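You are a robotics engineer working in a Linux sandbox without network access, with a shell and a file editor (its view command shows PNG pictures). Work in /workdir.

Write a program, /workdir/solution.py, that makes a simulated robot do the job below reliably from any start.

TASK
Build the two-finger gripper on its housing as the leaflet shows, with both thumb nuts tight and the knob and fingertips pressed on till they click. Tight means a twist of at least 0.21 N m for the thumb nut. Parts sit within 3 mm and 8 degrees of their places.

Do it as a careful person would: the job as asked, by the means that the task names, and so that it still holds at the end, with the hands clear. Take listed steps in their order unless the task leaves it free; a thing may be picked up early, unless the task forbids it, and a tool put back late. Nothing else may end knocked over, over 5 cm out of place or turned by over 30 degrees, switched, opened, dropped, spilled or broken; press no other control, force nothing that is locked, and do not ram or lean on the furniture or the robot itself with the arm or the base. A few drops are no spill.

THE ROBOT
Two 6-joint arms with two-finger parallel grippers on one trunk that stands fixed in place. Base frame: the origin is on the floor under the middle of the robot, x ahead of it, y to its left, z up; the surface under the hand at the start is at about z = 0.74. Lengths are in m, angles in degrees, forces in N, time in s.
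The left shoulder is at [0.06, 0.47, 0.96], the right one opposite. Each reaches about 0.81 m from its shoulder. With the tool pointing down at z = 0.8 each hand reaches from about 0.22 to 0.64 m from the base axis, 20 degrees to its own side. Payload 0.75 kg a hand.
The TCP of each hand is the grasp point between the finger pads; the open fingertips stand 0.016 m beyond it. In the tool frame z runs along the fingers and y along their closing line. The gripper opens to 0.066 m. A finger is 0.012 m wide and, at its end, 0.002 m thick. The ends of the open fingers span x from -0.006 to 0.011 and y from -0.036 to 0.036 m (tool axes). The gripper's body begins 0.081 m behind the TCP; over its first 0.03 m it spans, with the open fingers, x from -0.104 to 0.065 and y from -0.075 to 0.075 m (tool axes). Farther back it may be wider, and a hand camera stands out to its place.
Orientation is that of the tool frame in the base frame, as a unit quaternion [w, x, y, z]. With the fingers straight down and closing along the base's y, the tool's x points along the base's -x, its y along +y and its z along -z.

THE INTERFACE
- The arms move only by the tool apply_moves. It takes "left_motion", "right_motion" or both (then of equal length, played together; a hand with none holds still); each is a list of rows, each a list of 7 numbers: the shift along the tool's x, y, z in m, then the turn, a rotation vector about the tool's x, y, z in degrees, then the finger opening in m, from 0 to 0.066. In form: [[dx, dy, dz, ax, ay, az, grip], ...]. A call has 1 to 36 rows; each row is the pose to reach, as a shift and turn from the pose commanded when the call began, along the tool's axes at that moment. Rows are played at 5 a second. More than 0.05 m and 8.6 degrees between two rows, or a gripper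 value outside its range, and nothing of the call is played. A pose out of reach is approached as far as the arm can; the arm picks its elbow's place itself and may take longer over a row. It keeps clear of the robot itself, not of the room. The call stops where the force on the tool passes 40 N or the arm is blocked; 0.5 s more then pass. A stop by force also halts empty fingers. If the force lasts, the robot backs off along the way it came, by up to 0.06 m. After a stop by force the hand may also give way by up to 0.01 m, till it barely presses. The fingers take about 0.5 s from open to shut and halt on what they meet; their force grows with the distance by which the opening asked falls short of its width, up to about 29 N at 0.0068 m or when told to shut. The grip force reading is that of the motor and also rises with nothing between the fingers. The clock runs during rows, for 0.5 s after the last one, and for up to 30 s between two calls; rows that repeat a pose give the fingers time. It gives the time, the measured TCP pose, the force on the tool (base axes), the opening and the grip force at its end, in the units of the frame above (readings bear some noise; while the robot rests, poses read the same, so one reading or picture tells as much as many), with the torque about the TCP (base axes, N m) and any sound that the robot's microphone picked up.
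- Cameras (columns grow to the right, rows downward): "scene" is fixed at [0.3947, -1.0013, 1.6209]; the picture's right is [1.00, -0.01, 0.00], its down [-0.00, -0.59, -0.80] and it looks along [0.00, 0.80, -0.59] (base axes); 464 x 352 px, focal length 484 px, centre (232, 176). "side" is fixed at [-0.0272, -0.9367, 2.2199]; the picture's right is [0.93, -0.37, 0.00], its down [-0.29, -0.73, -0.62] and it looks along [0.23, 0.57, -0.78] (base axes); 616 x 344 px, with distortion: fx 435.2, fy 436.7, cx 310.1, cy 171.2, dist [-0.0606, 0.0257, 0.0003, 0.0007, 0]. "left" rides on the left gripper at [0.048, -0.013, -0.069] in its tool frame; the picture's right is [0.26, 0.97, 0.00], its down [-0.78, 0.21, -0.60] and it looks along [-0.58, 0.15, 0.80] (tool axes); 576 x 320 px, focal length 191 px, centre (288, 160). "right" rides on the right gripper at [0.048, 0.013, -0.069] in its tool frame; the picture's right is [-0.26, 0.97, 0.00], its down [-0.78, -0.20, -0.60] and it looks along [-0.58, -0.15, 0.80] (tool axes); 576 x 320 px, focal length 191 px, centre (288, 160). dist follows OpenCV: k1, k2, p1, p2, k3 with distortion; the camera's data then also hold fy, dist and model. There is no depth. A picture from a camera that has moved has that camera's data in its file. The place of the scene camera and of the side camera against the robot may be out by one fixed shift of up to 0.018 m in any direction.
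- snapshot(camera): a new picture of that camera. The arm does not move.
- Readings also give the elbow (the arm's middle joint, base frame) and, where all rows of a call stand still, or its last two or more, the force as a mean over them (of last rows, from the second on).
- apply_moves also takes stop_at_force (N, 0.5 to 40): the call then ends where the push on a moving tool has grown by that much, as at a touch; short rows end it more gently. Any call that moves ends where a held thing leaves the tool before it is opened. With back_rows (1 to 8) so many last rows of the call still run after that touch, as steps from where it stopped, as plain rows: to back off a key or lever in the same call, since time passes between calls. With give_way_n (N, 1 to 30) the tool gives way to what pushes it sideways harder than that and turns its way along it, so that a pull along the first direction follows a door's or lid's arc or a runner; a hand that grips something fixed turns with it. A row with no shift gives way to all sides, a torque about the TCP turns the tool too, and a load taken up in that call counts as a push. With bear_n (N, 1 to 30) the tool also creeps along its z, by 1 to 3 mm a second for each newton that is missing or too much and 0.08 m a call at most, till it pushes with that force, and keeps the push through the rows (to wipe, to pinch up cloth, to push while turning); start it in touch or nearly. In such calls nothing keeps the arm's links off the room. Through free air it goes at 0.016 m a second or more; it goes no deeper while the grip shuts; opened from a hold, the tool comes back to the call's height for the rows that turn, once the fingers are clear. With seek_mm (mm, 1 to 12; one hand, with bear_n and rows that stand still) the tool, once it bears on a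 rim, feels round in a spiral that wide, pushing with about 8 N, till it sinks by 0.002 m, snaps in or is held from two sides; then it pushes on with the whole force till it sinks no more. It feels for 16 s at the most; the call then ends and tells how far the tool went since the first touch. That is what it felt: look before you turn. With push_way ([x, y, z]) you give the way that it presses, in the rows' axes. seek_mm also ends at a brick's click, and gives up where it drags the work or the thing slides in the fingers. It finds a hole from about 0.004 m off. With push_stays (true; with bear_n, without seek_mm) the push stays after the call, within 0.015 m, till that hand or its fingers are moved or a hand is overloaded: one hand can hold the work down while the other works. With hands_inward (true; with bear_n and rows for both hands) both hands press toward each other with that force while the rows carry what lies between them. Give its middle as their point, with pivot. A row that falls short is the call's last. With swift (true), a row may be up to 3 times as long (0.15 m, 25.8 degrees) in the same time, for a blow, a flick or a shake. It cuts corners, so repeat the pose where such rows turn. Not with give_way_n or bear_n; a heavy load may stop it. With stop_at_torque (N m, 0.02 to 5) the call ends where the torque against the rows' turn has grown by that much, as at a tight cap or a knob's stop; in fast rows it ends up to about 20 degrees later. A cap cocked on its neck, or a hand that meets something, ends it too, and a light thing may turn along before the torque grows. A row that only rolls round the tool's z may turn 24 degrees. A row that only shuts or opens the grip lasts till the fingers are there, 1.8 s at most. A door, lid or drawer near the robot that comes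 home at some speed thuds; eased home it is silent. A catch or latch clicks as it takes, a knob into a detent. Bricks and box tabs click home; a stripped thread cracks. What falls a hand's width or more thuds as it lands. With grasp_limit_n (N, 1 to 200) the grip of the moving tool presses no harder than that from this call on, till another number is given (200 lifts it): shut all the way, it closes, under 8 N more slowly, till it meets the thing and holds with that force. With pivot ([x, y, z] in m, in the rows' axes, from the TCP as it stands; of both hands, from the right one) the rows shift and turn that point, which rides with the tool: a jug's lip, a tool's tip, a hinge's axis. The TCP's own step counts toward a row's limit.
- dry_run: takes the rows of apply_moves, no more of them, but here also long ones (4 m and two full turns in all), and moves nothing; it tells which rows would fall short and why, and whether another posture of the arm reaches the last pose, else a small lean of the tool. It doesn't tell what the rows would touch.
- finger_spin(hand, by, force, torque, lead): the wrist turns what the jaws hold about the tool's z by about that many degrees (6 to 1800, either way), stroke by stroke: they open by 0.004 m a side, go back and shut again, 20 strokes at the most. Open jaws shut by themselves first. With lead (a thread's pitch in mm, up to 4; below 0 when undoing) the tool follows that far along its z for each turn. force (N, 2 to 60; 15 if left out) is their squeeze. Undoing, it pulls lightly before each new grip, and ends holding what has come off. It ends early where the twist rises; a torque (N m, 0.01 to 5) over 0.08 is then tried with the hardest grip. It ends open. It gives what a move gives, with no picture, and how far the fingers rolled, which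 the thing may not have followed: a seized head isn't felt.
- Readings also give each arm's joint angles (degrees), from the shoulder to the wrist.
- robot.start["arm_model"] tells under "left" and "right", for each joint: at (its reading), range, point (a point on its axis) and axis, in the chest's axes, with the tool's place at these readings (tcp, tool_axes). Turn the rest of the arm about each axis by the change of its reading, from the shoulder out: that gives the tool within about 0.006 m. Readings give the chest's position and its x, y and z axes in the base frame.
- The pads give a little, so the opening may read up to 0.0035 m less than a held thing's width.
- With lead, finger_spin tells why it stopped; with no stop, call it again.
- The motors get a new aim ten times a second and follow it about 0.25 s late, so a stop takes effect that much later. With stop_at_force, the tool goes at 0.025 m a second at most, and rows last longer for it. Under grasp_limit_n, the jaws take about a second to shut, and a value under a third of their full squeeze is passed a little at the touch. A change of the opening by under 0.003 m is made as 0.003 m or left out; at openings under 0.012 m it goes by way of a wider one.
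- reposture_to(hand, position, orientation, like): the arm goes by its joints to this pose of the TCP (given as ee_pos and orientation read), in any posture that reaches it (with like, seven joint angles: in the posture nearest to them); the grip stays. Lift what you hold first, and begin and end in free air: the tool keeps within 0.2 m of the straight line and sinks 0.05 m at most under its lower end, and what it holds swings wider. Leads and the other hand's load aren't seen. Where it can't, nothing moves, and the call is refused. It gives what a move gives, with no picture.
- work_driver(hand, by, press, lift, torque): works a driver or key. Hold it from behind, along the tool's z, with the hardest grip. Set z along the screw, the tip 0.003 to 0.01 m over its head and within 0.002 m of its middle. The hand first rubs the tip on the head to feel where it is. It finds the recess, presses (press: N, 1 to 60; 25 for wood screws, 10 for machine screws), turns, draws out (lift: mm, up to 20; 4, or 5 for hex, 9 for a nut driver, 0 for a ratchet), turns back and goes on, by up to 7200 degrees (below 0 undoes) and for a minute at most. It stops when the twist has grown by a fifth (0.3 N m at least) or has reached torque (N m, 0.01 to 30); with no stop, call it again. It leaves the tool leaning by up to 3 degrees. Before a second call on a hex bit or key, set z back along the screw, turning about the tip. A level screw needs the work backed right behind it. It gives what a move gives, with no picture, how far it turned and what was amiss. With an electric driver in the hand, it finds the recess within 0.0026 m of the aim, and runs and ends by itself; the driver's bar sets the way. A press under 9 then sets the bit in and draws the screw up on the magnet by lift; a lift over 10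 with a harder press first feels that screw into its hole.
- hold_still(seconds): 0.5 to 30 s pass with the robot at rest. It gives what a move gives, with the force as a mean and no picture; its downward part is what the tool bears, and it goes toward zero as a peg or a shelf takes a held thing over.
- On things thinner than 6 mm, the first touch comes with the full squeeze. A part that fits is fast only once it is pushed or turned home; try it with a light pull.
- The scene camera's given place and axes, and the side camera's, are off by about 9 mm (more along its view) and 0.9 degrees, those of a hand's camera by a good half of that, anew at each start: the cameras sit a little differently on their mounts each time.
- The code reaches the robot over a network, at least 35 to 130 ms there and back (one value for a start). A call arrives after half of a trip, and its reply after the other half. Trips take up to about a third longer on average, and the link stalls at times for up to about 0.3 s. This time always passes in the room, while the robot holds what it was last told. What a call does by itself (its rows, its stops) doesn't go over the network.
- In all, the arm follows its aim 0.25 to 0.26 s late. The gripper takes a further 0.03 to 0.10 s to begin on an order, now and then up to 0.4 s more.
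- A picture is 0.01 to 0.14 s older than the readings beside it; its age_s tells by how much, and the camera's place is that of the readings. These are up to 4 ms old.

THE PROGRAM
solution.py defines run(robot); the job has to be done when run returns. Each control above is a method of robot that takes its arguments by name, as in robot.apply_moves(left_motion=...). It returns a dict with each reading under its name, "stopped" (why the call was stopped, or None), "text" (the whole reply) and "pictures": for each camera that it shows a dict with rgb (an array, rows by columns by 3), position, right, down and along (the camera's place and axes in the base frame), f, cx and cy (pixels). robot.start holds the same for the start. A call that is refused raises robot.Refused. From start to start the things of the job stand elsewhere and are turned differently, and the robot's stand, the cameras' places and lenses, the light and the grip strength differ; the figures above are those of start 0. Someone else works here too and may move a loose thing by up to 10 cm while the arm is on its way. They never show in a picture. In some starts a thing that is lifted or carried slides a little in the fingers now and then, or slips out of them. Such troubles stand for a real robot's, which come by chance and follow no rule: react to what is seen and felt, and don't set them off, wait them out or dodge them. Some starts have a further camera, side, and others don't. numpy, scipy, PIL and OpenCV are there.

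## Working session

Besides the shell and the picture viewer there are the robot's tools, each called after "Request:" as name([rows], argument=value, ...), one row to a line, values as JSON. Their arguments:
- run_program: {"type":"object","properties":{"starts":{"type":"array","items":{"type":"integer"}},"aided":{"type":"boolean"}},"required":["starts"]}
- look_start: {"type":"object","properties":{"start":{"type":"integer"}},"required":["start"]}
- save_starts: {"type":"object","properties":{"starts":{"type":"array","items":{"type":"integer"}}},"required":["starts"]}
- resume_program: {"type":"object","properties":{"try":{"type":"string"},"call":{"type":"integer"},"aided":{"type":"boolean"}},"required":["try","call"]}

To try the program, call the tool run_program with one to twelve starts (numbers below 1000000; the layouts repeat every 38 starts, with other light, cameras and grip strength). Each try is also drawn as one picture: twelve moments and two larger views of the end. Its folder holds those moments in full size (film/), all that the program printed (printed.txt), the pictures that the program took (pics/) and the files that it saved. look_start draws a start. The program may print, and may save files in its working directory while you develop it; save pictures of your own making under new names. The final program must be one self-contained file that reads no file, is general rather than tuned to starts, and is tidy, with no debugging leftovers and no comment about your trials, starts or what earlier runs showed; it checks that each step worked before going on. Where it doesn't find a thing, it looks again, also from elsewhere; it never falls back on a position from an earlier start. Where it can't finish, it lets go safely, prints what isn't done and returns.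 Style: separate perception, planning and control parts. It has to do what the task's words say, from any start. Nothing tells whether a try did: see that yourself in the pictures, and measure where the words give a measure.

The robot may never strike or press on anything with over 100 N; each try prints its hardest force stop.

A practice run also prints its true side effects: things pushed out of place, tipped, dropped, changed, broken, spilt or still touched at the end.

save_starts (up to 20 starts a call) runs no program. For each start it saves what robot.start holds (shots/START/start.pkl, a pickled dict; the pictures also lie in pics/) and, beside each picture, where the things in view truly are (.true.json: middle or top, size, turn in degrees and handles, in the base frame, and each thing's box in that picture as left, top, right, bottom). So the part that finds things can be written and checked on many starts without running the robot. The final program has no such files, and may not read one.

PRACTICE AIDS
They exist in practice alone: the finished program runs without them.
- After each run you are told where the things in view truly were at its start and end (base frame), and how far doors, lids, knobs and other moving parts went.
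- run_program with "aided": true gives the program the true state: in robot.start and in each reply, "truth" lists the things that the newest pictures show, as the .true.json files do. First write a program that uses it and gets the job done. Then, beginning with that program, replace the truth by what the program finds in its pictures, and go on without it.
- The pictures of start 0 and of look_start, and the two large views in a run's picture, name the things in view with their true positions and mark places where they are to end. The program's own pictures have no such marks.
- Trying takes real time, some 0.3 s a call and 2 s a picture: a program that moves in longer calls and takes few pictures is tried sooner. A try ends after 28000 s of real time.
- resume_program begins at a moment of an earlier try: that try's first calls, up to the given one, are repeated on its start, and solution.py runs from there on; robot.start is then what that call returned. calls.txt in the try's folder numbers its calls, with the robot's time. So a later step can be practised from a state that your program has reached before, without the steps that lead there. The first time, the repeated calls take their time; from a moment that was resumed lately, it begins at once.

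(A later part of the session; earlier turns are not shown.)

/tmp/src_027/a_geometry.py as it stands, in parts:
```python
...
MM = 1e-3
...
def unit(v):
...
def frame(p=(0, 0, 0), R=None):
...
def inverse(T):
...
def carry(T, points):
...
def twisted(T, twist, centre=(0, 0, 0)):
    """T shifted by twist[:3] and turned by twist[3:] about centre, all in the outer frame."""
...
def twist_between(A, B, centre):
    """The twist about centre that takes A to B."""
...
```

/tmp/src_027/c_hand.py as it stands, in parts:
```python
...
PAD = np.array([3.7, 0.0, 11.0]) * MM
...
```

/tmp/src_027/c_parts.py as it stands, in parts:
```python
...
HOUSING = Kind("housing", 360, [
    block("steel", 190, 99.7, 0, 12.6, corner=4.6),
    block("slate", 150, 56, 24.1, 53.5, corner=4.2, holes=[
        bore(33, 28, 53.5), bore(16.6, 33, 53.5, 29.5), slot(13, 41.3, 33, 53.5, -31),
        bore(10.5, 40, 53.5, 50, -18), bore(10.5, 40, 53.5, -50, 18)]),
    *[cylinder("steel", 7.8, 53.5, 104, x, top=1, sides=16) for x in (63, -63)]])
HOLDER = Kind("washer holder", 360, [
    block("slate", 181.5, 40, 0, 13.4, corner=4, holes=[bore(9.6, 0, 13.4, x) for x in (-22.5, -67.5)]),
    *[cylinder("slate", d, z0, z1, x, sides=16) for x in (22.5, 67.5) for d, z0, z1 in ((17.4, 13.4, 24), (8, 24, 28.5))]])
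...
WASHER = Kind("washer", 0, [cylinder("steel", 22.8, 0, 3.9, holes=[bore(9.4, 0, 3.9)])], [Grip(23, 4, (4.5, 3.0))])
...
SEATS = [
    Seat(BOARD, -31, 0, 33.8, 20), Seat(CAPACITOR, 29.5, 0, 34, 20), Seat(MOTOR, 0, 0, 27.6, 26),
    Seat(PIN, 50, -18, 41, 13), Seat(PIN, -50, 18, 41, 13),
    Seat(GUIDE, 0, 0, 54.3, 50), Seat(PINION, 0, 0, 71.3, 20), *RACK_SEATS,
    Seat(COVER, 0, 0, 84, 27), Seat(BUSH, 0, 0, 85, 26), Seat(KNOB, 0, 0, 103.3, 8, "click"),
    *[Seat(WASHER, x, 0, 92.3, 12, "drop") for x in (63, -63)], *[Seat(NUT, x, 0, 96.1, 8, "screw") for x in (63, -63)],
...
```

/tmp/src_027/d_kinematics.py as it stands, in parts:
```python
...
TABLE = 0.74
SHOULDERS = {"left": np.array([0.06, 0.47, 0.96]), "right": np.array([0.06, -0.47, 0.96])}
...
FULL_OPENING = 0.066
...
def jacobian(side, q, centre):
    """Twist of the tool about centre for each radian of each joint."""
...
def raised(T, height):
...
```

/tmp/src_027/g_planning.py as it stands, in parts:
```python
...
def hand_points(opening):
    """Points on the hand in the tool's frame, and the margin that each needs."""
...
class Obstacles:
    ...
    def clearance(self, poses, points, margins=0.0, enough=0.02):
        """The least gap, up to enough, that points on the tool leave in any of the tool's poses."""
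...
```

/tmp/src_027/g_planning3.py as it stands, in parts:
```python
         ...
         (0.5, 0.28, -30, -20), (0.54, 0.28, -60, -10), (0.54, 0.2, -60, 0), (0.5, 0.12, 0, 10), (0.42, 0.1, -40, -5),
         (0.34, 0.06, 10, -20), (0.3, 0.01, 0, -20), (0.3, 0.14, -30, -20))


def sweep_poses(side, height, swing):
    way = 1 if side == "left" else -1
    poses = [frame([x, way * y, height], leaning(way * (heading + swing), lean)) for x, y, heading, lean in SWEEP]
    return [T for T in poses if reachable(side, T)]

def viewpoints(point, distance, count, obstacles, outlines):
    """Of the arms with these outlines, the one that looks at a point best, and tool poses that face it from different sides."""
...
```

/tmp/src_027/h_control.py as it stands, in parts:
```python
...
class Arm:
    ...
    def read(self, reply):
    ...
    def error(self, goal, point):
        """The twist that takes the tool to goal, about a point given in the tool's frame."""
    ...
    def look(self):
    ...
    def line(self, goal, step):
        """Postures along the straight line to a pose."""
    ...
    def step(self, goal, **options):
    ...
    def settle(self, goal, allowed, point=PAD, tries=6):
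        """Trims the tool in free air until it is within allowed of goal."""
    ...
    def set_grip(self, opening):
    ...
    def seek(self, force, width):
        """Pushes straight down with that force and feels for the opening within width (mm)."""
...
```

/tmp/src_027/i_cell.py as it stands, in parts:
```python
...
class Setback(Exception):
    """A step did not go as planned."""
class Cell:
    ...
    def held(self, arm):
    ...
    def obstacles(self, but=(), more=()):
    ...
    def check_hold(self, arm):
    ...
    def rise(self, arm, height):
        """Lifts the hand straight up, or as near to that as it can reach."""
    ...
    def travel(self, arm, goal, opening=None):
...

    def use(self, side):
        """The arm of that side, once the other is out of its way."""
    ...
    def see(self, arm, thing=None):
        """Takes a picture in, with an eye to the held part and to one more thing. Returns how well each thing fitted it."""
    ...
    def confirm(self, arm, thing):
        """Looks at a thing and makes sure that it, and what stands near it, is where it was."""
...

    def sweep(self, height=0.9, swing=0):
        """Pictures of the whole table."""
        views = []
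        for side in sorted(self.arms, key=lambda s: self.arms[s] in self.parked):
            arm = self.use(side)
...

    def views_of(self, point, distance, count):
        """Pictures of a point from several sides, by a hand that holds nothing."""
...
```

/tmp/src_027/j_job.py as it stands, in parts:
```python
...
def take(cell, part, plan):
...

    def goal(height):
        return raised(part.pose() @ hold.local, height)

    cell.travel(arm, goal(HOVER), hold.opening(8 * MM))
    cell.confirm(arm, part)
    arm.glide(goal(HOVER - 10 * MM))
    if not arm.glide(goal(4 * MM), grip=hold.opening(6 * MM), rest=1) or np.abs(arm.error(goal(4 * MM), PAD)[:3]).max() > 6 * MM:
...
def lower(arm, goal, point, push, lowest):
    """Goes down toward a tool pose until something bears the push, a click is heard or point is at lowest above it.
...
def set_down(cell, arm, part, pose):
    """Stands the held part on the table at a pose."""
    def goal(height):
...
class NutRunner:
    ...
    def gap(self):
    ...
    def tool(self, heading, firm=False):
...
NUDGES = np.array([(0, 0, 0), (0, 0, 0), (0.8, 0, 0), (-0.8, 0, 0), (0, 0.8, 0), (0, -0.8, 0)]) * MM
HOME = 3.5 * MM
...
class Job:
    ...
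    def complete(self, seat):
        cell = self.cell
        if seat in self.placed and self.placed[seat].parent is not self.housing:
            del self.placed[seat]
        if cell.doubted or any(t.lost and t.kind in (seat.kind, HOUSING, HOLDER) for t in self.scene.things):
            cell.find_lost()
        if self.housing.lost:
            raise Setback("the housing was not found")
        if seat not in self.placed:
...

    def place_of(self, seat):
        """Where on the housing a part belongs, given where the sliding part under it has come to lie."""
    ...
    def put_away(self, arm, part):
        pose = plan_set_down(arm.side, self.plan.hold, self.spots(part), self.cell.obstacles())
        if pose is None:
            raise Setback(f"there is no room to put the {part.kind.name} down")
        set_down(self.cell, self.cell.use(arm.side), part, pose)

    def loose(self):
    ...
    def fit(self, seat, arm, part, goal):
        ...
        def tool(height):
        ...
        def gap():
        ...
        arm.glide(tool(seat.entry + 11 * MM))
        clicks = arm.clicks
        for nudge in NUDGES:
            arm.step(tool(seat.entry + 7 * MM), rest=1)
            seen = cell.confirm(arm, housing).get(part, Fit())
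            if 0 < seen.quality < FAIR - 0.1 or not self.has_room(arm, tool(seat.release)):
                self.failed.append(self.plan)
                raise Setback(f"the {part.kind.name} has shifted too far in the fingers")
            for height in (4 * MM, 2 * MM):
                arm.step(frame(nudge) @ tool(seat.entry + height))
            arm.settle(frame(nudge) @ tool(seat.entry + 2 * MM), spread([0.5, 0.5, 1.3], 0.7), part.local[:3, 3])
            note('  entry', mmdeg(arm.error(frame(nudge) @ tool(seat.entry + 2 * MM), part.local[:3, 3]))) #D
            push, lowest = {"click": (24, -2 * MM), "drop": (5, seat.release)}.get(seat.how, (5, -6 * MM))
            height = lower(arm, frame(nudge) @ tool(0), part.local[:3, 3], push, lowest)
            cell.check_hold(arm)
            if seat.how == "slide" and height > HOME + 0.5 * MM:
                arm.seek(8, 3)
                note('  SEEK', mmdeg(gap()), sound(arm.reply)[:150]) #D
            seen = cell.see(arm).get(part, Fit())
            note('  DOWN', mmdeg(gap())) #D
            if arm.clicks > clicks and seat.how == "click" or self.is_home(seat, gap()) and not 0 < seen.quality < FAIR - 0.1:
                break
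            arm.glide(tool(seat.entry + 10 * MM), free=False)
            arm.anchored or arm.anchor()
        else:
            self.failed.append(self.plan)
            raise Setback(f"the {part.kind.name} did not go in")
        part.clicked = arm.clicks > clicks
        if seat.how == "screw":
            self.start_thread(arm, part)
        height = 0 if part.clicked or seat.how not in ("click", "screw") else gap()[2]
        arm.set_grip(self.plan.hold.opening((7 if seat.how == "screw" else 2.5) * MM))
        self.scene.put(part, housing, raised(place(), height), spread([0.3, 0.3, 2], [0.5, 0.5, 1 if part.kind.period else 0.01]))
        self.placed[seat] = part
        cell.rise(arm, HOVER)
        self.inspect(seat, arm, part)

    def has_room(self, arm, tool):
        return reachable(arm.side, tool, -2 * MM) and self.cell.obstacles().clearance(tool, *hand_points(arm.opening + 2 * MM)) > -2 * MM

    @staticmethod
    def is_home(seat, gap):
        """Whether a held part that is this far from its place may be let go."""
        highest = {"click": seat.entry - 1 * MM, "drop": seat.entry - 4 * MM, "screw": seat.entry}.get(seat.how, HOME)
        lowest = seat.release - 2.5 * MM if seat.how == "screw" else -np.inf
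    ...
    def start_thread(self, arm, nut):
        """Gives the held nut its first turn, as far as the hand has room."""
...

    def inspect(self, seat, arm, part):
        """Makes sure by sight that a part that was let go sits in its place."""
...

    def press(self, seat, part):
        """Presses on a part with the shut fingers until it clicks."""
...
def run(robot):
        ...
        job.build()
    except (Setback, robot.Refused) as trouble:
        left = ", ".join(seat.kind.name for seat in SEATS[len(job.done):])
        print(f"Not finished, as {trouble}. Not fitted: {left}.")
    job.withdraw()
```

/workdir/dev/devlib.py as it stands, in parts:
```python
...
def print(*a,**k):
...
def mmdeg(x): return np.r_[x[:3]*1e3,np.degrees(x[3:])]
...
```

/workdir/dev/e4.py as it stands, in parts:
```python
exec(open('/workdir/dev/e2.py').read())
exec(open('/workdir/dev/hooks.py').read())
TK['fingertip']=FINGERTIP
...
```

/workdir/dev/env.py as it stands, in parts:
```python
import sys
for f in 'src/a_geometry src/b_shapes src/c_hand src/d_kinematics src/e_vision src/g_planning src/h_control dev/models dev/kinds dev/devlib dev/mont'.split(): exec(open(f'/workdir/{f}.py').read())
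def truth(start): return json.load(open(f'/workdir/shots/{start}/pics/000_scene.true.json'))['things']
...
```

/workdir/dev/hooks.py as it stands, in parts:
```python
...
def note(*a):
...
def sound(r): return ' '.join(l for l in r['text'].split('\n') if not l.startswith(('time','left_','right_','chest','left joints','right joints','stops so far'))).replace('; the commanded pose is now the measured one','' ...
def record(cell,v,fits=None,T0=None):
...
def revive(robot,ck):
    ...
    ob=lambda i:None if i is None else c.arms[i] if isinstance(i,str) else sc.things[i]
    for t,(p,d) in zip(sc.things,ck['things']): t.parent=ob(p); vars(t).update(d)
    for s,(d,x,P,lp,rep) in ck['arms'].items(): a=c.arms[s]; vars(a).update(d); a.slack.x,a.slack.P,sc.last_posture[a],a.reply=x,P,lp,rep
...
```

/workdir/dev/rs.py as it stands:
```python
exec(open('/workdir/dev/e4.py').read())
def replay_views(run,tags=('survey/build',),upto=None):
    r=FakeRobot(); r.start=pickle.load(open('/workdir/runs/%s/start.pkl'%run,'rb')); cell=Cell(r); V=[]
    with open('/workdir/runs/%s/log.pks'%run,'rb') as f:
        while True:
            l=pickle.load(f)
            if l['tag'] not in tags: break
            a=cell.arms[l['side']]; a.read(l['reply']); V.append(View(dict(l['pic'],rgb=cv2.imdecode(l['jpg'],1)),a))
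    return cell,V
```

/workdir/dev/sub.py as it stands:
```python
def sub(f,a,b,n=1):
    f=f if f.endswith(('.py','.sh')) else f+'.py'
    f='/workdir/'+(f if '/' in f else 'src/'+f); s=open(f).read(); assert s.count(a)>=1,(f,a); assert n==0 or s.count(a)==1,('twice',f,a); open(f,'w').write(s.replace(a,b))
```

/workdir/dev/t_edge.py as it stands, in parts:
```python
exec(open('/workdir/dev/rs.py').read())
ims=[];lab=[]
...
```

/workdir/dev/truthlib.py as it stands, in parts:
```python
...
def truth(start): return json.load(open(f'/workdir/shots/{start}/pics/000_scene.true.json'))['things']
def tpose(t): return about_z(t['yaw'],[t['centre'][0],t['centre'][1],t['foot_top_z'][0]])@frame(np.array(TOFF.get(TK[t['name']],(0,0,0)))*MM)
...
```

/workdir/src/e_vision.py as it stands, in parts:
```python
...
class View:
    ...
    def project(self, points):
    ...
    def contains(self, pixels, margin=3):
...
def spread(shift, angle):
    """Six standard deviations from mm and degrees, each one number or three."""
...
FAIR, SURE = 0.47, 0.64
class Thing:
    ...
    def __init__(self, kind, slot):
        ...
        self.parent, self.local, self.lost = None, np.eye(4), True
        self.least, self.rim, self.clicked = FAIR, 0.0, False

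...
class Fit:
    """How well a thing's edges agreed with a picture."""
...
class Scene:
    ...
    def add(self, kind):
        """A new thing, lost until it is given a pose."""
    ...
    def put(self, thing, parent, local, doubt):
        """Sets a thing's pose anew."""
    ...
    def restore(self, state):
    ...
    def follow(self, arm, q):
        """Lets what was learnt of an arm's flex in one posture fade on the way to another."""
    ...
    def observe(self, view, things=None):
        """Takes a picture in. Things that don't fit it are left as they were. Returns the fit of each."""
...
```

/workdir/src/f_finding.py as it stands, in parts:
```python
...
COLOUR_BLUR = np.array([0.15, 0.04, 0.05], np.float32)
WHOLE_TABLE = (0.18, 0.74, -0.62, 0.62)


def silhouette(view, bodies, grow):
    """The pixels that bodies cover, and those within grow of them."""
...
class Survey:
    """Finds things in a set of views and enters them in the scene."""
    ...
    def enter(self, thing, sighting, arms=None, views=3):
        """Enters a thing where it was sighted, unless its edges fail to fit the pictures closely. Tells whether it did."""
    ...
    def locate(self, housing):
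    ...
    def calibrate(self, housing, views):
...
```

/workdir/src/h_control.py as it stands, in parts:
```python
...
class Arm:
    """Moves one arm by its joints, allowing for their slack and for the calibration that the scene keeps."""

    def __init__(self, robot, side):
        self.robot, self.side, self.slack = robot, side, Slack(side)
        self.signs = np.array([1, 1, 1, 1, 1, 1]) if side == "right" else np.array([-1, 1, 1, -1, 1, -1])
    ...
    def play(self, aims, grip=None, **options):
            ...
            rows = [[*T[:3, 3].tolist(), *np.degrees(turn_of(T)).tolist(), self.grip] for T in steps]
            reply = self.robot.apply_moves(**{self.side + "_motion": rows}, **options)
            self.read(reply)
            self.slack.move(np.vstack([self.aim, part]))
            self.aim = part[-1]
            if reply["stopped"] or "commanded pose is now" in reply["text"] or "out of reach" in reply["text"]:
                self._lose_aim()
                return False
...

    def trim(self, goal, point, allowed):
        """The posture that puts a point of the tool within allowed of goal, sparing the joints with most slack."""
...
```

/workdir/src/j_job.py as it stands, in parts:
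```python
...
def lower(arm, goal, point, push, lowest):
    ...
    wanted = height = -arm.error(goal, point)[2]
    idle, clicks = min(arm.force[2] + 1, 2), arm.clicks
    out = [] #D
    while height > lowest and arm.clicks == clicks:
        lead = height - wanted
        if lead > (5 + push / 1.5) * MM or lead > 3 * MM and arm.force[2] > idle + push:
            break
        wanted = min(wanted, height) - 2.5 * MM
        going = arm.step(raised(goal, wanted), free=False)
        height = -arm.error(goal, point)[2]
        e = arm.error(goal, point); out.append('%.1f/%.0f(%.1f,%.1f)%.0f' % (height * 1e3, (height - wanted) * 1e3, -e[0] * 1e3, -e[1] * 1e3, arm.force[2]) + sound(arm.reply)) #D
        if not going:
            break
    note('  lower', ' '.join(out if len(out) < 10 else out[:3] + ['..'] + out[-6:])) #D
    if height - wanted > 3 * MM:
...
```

```bash
cd /workdir; cat > /tmp/ed2.py <<'E'
exec(open('dev/sub.py').read())
sub('h_control','''    """Moves one arm by its joints, allowing for their slack and for the calibration that the scene keeps."""
''','''    """Moves one arm by its joints, allowing for their slack and for the calibration that the scene keeps."""

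    STIFFNESS = np.array([300.0, 230.0, 290.0, 125.0, 125.0, 125.0])  # N m for each radian
''')
sub('h_control','''    def trim(self, goal''','''    def softness(self, point):
        """How far a point of the tool gives for each newton that pushes it up, and the joints with it."""
        levers = jacobian(self.side, self.q, carry(self.pose(), point))[2]
        return levers @ (levers / self.STIFFNESS), np.degrees(levers / self.STIFFNESS)

    def bear(self, goal, point, force):
        """Aims at a pose, and beyond it so that a point of the tool pushes straight down with that force."""
        return self.follow([self.line(goal, 1.0)[-1] - force * self.softness(point)[1]], free=False)

    def trim(self, goal''')
sub('j_job','''    idle, clicks = min(arm.force[2] + 1, 2), arm.clicks
''','''    idle, clicks, softness = np.clip(arm.force[2] + 1, -2, 2), arm.clicks, arm.softness(point)[0]
''')
sub('j_job','''        if lead > (5 + push / 1.5) * MM or lead > 3 * MM and arm.force[2] > idle + push:
            break
        wanted = min(wanted, height) - 2.5 * MM
        going = arm.step(raised(goal, wanted), free=False)
''','''        if lead > 3 * MM + push * softness or lead > 3 * MM and arm.force[2] > idle + push:
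            break
        wanted = min(wanted, height) - (2.5 if lead < 8 * MM else 3.5) * MM
        borne = np.clip(2 * (lead - 2 * MM), 0, height - wanted)
        going = arm.bear(raised(goal, wanted + borne), point, borne / softness)
''')
sub('j_job','''e[1] * 1e3, arm.force[2]) + sound''','''e[1] * 1e3, arm.force[2]) + ('r%.0f' % (arm.force[:2] @ unit(arm.pose()[:2, 3] - SHOULDERS[arm.side][:2])) if height - wanted > 4 * MM else '') + sound''')
sub('j_job',"out if len(out) < 10 else out[:3] + ['..'] + out[-6:]","out if len(out) < 12 else out[:4] + ['..'] + out[-7:]")
# cell
s=open('src/i_cell.py').read(); a=s.index('    def views_of(')
s=s[:a]+'''    def views_of(self, point, distance, count, sides=SHOULDERS):
        """Pictures of a point from several sides, by a hand that holds nothing."""
        outlines = {side: hand_points(FULL_OPENING) for side in sides if not self.held(self.arms[side])}
        side, poses = viewpoints(point, distance, count, self.obstacles(), outlines)
        views = []
        for pose in poses:
            self.travel(self.use(side), pose, FULL_OPENING)
            views.append(self.arms[side].look())
            record(self, views[-1]) #D
        return views

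    def survey(self):
        """Finds the housing, by it each arm's errors, and then everything else."""
        survey = Survey(self.scene)
        for height, swing in SWEEP_VARIANTS:
            survey.add(self.sweep(height, swing))
            if self.housing.lost and survey.locate(self.housing):
                for side in self.sides():
                    survey.calibrate(self.housing, self.views_of(self.housing.middle(), 0.14, 3, [side]))
                survey.lay_out(self.housing)
                self.surveyed = True
            if self.surveyed and self.identify(survey, WHOLE_TABLE):
                break
        if not self.surveyed:
            raise Setback("the housing was not found")

    def identify(self, survey, region):
        """Enters the lost things that a survey shows in a region, after a closer look where it leaves doubt."""
        lost = [thing for thing in self.scene.things if thing.lost]
        for thing in lost:
            found = survey.candidates(thing, region)
            note('  find', thing.kind.name, *['%.0f e%.2f c%.2f %s' % (f.score, f.edges, f.colour, f.middle[:2] * 1e3) for f in found[:2]]) if not found or not found[0].certain or region is not WHOLE_TABLE else 0 #D
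            if found and found[0].certain:
                survey.enter(thing, found[0])
        for thing in lost:
            tried = []
            while thing.lost and len(tried) < 3:
                fresh = [s.middle[:2] for s in survey.candidates(thing, region)
                         if s.score > 0 and all(np.linalg.norm(s.middle[:2] - place) > 0.025 for place in tried)]
                if not fresh:
                    break
                tried.append(fresh[0])
                survey.add(self.views_of(np.r_[fresh[0], TABLE + 0.01], 0.11 + thing.shape.radius / 2, 3))
                for sighting in survey.candidates(thing, around(fresh[0], 0.04))[:1]:
                    note('  again', thing.kind.name, '%.0f e%.2f c%.2f %s' % (sighting.score, sighting.edges, sighting.colour, sighting.middle[:2] * 1e3), sighting.likely) #D
                    if sighting.likely:
                        survey.enter(thing, sighting)
        return not any(thing.lost for thing in lost)

    def find_lost(self, kinds):
        """Looks for what is in doubt, and for lost things of these kinds: round the last place, then on the whole table."""
        was = {thing: thing.middle() for thing in self.doubted}
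        for thing in self.doubted:
            thing.lost, thing.searches = True, 0
        self.doubted, survey = set(), Survey(self.scene)
        wanted = [t for t in self.scene.things if t.lost and (t in was or t.kind in kinds) and t.searches < len(SWEEP_VARIANTS)]
        for thing in wanted:
            if thing.lost and thing.pose()[2, 3] > 0 and not thing.searches:
                place = thing.middle()[:2]
                survey.add(self.views_of(np.r_[place, TABLE], 0.21 if thing is self.housing else 0.155, 4))
                self.identify(survey, around(place, 0.15))
        wanted = [thing for thing in wanted if thing.lost]
        if wanted:
            height, swing = SWEEP_VARIANTS[wanted[0].searches]
            survey.add(self.sweep(height + 0.02, swing))
            self.identify(survey, WHOLE_TABLE)
            for thing in wanted:
                thing.searches = (thing.searches + 1) * thing.lost
        for thing, middle in was.items():
            note('REFOUND', thing.kind.name, thing.lost, (thing.middle() - middle) * 1e3) #D
            if not thing.lost and np.linalg.norm(thing.middle() - middle) < 4 * MM:
                thing.least = max(thing.least - 0.12, 0.15)
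'''
open('src/i_cell.py','w').write(s)
sub('i_cell','''    def use(self, side):''','''    def sides(self):
        """Both sides, first that of an arm that is not parked."""
        return sorted(self.arms, key=lambda side: self.arms[side] in self.parked)

    def use(self, side):''')
sub('i_cell','''    def sweep(self, height=0.9, swing=0):''','''    def sweep(self, height, swing):''')
sub('i_cell','''for side in sorted(self.arms, key=lambda s: self.arms[s] in self.parked):''','''for side in self.sides():''')
sub('g_planning3','''

def sweep_poses''','''
# The heights and the turns of the heading by which one sweep differs from the next.
SWEEP_VARIANTS = ((0.9, 0), (0.93, 25), (0.89, -25))


def sweep_poses''')
sub('g_planning3','(0.3, 0.14, -30, -20))\n\n','(0.3, 0.14, -30, -20))\n')
sub('f_finding','''def silhouette(''','''def around(place, reach):
    """The region of the table within reach of a place."""
    return max(place[0] - reach, WHOLE_TABLE[0]), place[0] + reach, place[1] - reach, place[1] + reach


def silhouette(''')
sub('e_vision','self.least, self.rim, self.clicked = FAIR, 0.0, False','self.least, self.rim, self.clicked, self.searches = FAIR, 0.0, False, 0')
sub('f_finding','WHOLE_TABLE = (0.18,','WHOLE_TABLE = (0.17,')
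E
python3 /tmp/ed2.py; sed -n 1,14p src/g_planning3.py
```

```text
# ======================================================================================
# Planning: where to look from, and how to turn a nut
# ======================================================================================

# The left hand's x, y, heading and lean for a sweep of the table; the right hand's are mirrored.
SWEEP = ((0.26, 0.44, -90, -20), (0.26, 0.35, -90, -20), (0.32, 0.36, -60, -20), (0.42, 0.36, 0, -20), (0.5, 0.36, 0, -20),
         (0.5, 0.28, -30, -20), (0.54, 0.28, -60, -10), (0.54, 0.2, -60, 0), (0.5, 0.12, 0, 10), (0.42, 0.1, -40, -5),
         (0.34, 0.06, 10, -20), (0.3, 0.01, 0, -20), (0.3, 0.14, -30, -20))
# The heights and the turns of the heading by which one sweep differs from the next.
SWEEP_VARIANTS = ((0.9, 0), (0.93, 25), (0.89, -25))
```

```bash
cd /workdir; cat > /tmp/ed3.py <<'E'
exec(open('dev/sub.py').read())
sub('j_job','''    def goal(height):
        return raised(pose, height) @ inverse(part.local)

    cell.travel(arm, goal(HOVER))
    cell.see(arm)
''','''    def goal(height):
        return raised(pose, height + TABLE - carry(pose, part.shape.corners)[:, 2].min()) @ inverse(part.local)

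    cell.travel(arm, goal(HOVER))
    cell.see(arm)
''')
sub('j_job','''        if seat in self.placed and self.placed[seat].parent is not self.housing:
            del self.placed[seat]
        if cell.doubted or any(t.lost and t.kind in (seat.kind, HOUSING, HOLDER) for t in self.scene.things):
            cell.find_lost()
        if self.housing.lost:
''','''        for part in self.scene.things:
            if part.kind is seat.kind and (part.lost or part in cell.doubted) and seat not in self.placed:
                self.look_in_seat(seat, part)
        cell.find_lost((seat.kind, HOUSING, HOLDER))
        if self.housing.lost:
''')
sub('j_job','''    def place_of(self, seat):''','''    def look_in_seat(self, seat, part):
        """Sees whether a part that went missing over its seat has fallen into it."""
        place = self.place_of(seat)
        offset = (inverse(self.housing.pose()) @ part.pose() - place)[:3, 3]
        if np.hypot(*offset[:2]) < 0.02 and offset[2] > -0.01 and not part.searches and not self.housing.lost:
            self.cell.doubted.discard(part)
            self.lodge(seat, part, place)
            try:
                self.inspect(seat, part)
            except Setback:
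                pass

    def place_of(self, seat):''')
sub('j_job','''        pose = plan_set_down(arm.side, self.plan.hold, self.spots(part), self.cell.obstacles())
        if pose is None:
            raise Setback(f"there is no room to put the {part.kind.name} down")
        set_down(self.cell, self.cell.use(arm.side), part, pose)
''','''        """Stands the held part on the table; one that has swung far in the fingers, as nearly upright as the hand can."""
        hold, spots = copy.copy(self.plan.hold), self.spots(part)
        swing = twist_between(part.local, inverse(hold.squared), PAD) * [0, 0, 0, 1, 1, 1]
        for share in (0, 0.3, 0.6, 1):
            hold.local = inverse(twisted(part.local, share * swing, PAD))
            pose = plan_set_down(arm.side, hold, spots, self.cell.obstacles())
            if pose is not None:
                return set_down(self.cell, self.cell.use(arm.side), part, pose @ hold.local @ part.local)
        raise Setback(f"there is no room to put the {part.kind.name} down")
''')
s=open('src/j_job.py').read(); a=s.index('        clicks = arm.clicks\n        for nudge'); b=s.index('    def has_room(')
s=s[:a]+'''        for nudge in NUDGES:
            arm.step(tool(seat.entry + 7 * MM), rest=1)
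            seen = cell.confirm(arm, housing).get(part, Fit())
            if 0 < seen.quality < FAIR - 0.1 or not self.has_room(arm, tool(seat.release)):
                self.failed.append(self.plan)
                raise Setback(f"the {part.kind.name} has shifted too far in the fingers")
            for height in (4 * MM, 2 * MM):
                arm.step(frame(nudge) @ tool(seat.entry + height))
            arm.settle(frame(nudge) @ tool(seat.entry + 2 * MM), spread([0.5, 0.5, 1.3], 0.7), part.local[:3, 3])
            note('  entry', mmdeg(arm.error(frame(nudge) @ tool(seat.entry + 2 * MM), part.local[:3, 3]))) #D
            above = arm.pose()[2, 3]
            if self.insert(seat, arm, part, frame(nudge) @ tool(0)):
                break
            seen = cell.see(arm).get(part, Fit())
            note('  DOWN', mmdeg(gap())) #D
            if self.is_home(seat, gap()) and not 0 < seen.quality < FAIR - 0.1:
                break
            cell.rise(arm, above + 8 * MM - arm.pose()[2, 3])
        else:
            self.failed.append(self.plan)
            raise Setback(f"the {part.kind.name} did not go in")
        if seat.how == "screw":
            self.start_thread(arm, part)
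        height = 0 if part.clicked or seat.how not in ("click", "screw") else gap()[2]
        self.let_go(arm)
        self.lodge(seat, part, raised(place(), height))
        cell.rise(arm, HOVER)
        self.inspect(seat, part, arm)

    def insert(self, seat, arm, part, goal):
        """Brings the held part down into its seat. True where its depth or its click leaves no doubt that it is in."""
        point, clicks = part.local[:3, 3], arm.clicks
        engaged = {"slide": HOME, "click": seat.entry / 2}.get(seat.how)
        height = lower(arm, goal, point, 5, seat.release if seat.how == "drop" else -6 * MM)
        self.cell.check_hold(arm)
        if engaged and height > engaged and arm.clicks == clicks:
            arm.seek(8, 3)
            height = -arm.error(goal, point)[2]
            note('  SEEK', -mmdeg(arm.error(goal, point)), sound(arm.reply)[:150]) #D
        if seat.how == "click" and height < engaged and arm.clicks == clicks:
            lower(arm, goal, point, 24, -2 * MM)
        self.cell.check_hold(arm)
        part.clicked = seat.how == "click" and arm.clicks > clicks
        return part.clicked or seat.how == "slide" and height < engaged

    def let_go(self, arm):
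        """Opens the fingers as wide as there is room for, and keeps them clear of the part."""
        pose, obstacles = arm.pose(), self.cell.obstacles()
        openings = [self.plan.hold.opening(gap * MM) for gap in (7, 4.5, 2.5)]
        rooms = [obstacles.clearance([raised(pose, h) for h in (0, 0.012, 0.03)], *hand_points(o), 1.5 * MM) for o in openings]
        arm.set_grip(next(o for o, room in zip(openings, rooms) if room > rooms[-1] - 0.3 * MM))
        note('  let go', mmdeg(arm.error(pose, PAD))) if np.abs(arm.error(pose, PAD)[:2]).max() > 1.2 * MM else 0 #D
        arm.settle(raised(pose, 2 * MM), spread([1.3, 1.3, 6], 3), tries=2)

    def lodge(self, seat, part, place):
        self.scene.put(part, self.housing, place, spread([0.3, 0.3, 2], [0.5, 0.5, 1 if part.kind.period else 0.01]))
        self.placed[seat] = part

'''+s[b:]
a=s.index('    def inspect('); b=s.index('    def press(')
s=s[:a]+'''    def inspect(self, seat, part, arm=None):
        """Makes sure by sight that a part sits in its place: from where the hand that let it go is, and if need be from elsewhere."""
        scene, place = self.scene, part.local

        def judge(view):
            before, results = scene.state(), []
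            for lift in np.arange(0, seat.entry + 3 * MM, 5 * MM):
                self.lodge(seat, part, raised(place, lift))
                fits = scene.observe(view)
                fit = fits.get(part, Fit())
                results.append((fit.quality - 0.08 * (lift > 0) if fit.seen > 5 else -1, scene.state()))
                record(self.cell, view, fits) if not lift else 0 #D
                scene.restore(before)
                if results[0][0] > SURE:
                    break
            quality, state = max(results, key=lambda r: r[0])
            if quality > FAIR:
                scene.restore(state)
            note('  SEATED', part.kind.name, mmdeg(twist_between(seat.local, part.local, seat.local[:3, 3]))[:3], *['%.2f' % r[0] for r in results]) #D
            return quality

        def stands_high():
            return part.local[2, 3] - seat.local[2, 3] > 3.3 * MM and seat.how not in ("click", "screw")

        quality = judge(arm.look()) if arm else 0
        if quality < FAIR + 0.05 or stands_high():
            quality = max([quality] + [judge(view) for view in self.cell.views_of(part.middle(), 0.09, 2)])
        if 0 <= quality < FAIR - 0.04:
            del self.placed[seat]
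            scene.put(part, None, part.pose(), spread(1, 1))
            part.lost = True
            raise Setback(f"the {part.kind.name} is not in its place")
        if stands_high():
            del self.placed[seat]
            part.rim = self.housing.pose()[2, 3] + seat.local[2, 3] + seat.entry - 20 * MM
            raise Setback(f"the {part.kind.name} is not all the way in")

'''+s[b:]
open('src/j_job.py','w').write(s)
sub('j_job','        self.inspect(seat, arm, part)\n        part.clicked','        self.inspect(seat, part, arm)\n        part.clicked')
sub('j_job','{"click": seat.entry - 1 * MM,','{"click": seat.entry / 2 + 1 * MM,')
sub('j_job','''    except (Setback, robot.Refused) as trouble:
        left = ", ".join(seat.kind.name for seat in SEATS[len(job.done):])
        print(f"Not finished, as {trouble}. Not fitted: {left}.")''','''    except Exception as trouble:
        left = ", ".join(seat.kind.name for seat in SEATS[len(job.done):])
        print(f"Not finished: {trouble}. Not fitted: {left}.")''')
sub('h_control','''            reply = self.robot.apply_moves(**{self.side + "_motion": rows}, **options)
''','''            try:
                reply = self.robot.apply_moves(**{self.side + "_motion": rows}, **options)
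            except self.robot.Refused:
                note('REFUSED', rows) #D
                return False
''')
sub('dev/hooks.py',"vars(t).update(d)","vars(t).update(d)")
E
python3 /tmp/ed3.py; python3 dev/lint.py all | head -20
cat > dev/t_reg.py <<'E'
exec(open('/workdir/dev/rs.py').read())
note=lambda *a:builtins.print('    ',*a)
for run in sys.argv[1:]:
    cell,V=replay_views(run); V=V[:26]; sv=Survey(cell.scene); sv.add(V); t0=time.time(); sc=cell.scene; H=cell.housing; ok=sv.locate(H); qs=[sv.quality]
    for arm in sc.arms:
        vs=sorted([v for v in V if v.arm is arm and v.contains(v.project(H.middle()),40)],key=lambda v:np.linalg.norm(v.eye-H.middle()))[:3]
        sv.clues=[c for c in sv.clues if c.view not in vs]; sv.calibrate(H,vs)
    sv.lay_out(H); un=[]
    for t in [t for t in sc.things if t.lost]:
        f=sv.candidates(t,WHOLE_TABLE)
        if f and f[0].certain: sv.enter(t,f[0]); qs.append(sv.quality)
        if t.lost: un.append(t.kind.name)
    err=[]
    for t in truth(int(run.split('start')[1])):
        if t['name'] in TK and TK[t['name']] is not WASHER:
            d=min([np.linalg.norm((x.pose()-tpose(t))[:2,3]) for x in sc.things if x.kind is TK[t['name']] and not x.lost]+[1]); err.append((round(d*1e3),t['name']))
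    print(run,ok,np.array(sc.table)*1e3,'minq %.2f'%min(qs),un,sorted(err)[-3:],'%.0fs'%(time.time()-t0))
E
(python3 dev/t_reg.py 027_start{6..11} 026_start{0..2} > /tmp/a.txt 2>&1 &  python3 dev/t_reg.py 027_start{12..17} 026_start{3..5}> /tmp/b.txt 2>&1; wait); cat /tmp/a.txt /tmp/b.txt | cut -c1-220
```

```text
unused local i in genexpr
unused local outline in tooth
unused local z in tooth
unused local k in genexpr
unused local arm in enter
unused local height in plan_route
unused local pull in plan_route
unused local cants in holds_of
unused local skews in holds_of
unused local turns in plan_staging
unused local pose in genexpr
unused local way in sweep_poses
unused local drift in line
unused local still in trim
unused local ix in checkpoint
unused local z0 in run
unused __getattr__
unused json
unused overlay
unknown attrs ['AIM', 'DOUBT', 'FAINT', 'GAP', 'JOINT_DOUBT', 'JOINT_DRIFT', 'JOINT_FLEX', 'SCALES', 'TIGHT', 'TREMOR', 'TREMOR_TRAVEL', '_getframe', 'apply_moves', 'as_matrix', 'as_quat', 'as_rotvec', 'cache', 'co_name', 'exists', 'f_code', 'format_exc', 'from_matrix', 'from_quat', 'path', 'print', 'process_time', 'reposture_to', 'snapshot', 'stdout', 'time']
Still running in the background as job /tmp/bash_jobs.1000/cb4cd0695c1d (pid 12122).
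```

```bash
cd /workdir; ls /tmp/bash_jobs.1000/cb4cd0695c1d; cat /tmp/bash_jobs.1000/cb4cd0695c1d/rc 2>/dev/null; cat /tmp/a.txt; cat /tmp/b.txt; ps aux | grep python | head; wc -l src/*
```

```text
pid
stderr
stdout
waiter
       aligned False [ -7.   -49.75   0.    -0.     0.   124.82]
027_start6 True [ 216.  800. -588.  740.] minq 0.70 ['finger', 'finger'] [(8, 'toothed rack'), (1000, 'gripper finger'), (1000, 'gripper finger')] 84s
027_start7 True [ 264.  800. -692.  696.] minq 0.66 [] [(9, 'gripper cover'), (10, 'dowel pin'), (13, 'driver board')] 83s
027_start8 True [ 175.  800. -688.  696.] minq 0.65 [] [(8, 'capacitor'), (8, 'gripper cover'), (8, 'rack guide')] 49s
027_start9 True [ 216.  800. -644.  740.] minq 0.67 ['pinion', 'finger'] [(4, 'rack guide'), (441, 'gripper finger'), (1000, 'pinion')] 128s
027_start10 True [ 208.  800. -592.  740.] minq 0.63 ['pinion'] [(8, 'motor'), (10, 'gripper cover'), (1000, 'pinion')] 129s
027_start11 True [ 208.  800. -692.  692.] minq 0.65 ['pinion'] [(7, 'gripper cover'), (7, 'guide bush'), (1000, 'pinion')] 115s
       aligned True [ 6.06  8.44  0.   -0.    0.   -1.05]
027_start12 True [ 216.  800. -740.  644.] minq 0.62 [] [(2, 'guide bush'), (2, 'motor'), (3, 'gripper finger')] 133s
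       aligned True [ 1.61 -7.89  0.   -0.   -0.    0.15]
027_start13 True [ 175.  800. -600.  740.] minq 0.56 ['pinion', 'finger'] [(6, 'toothed rack'), (85, 'gripper finger'), (1000, 'pinion')] 119s
027_start14 True [ 216.  800. -740.  636.] minq 0.69 ['finger', 'finger'] [(9, 'toothed rack'), (1000, 'gripper finger'), (1000, 'gripper finger')] 130s
027_start15 True [ 175.  800. -644.  740.] minq 0.63 ['finger'] [(4, 'toothed rack'), (5, 'gripper cover'), (433, 'gripper finger')] 105s
       aligned True [   3.39   -2.55    0.      0.     -0.   -179.28]
027_start16 True [ 220.  800. -640.  740.] minq 0.68 ['pinion'] [(6, 'dowel pin'), (6, 'dowel pin'), (1000, 'pinion')] 119s
agent    12404  0.0  0.0   4320  2656 ?        S    09:12   0:00 grep python
    78 src/a_geometry.py
   154 src/b_shapes.py
    47 src/c_hand.py
   107 src/c_parts.py
    77 src/d_kinematics.py
   425 src/e_vision.py
   296 src/f_finding.py
    94 src/g_planning.py
   205 src/g_planning2.py
    78 src/g_planning3.py
   217 src/h_control.py
   200 src/i_cell.py
   553 src/j_job.py
  2531 total
```

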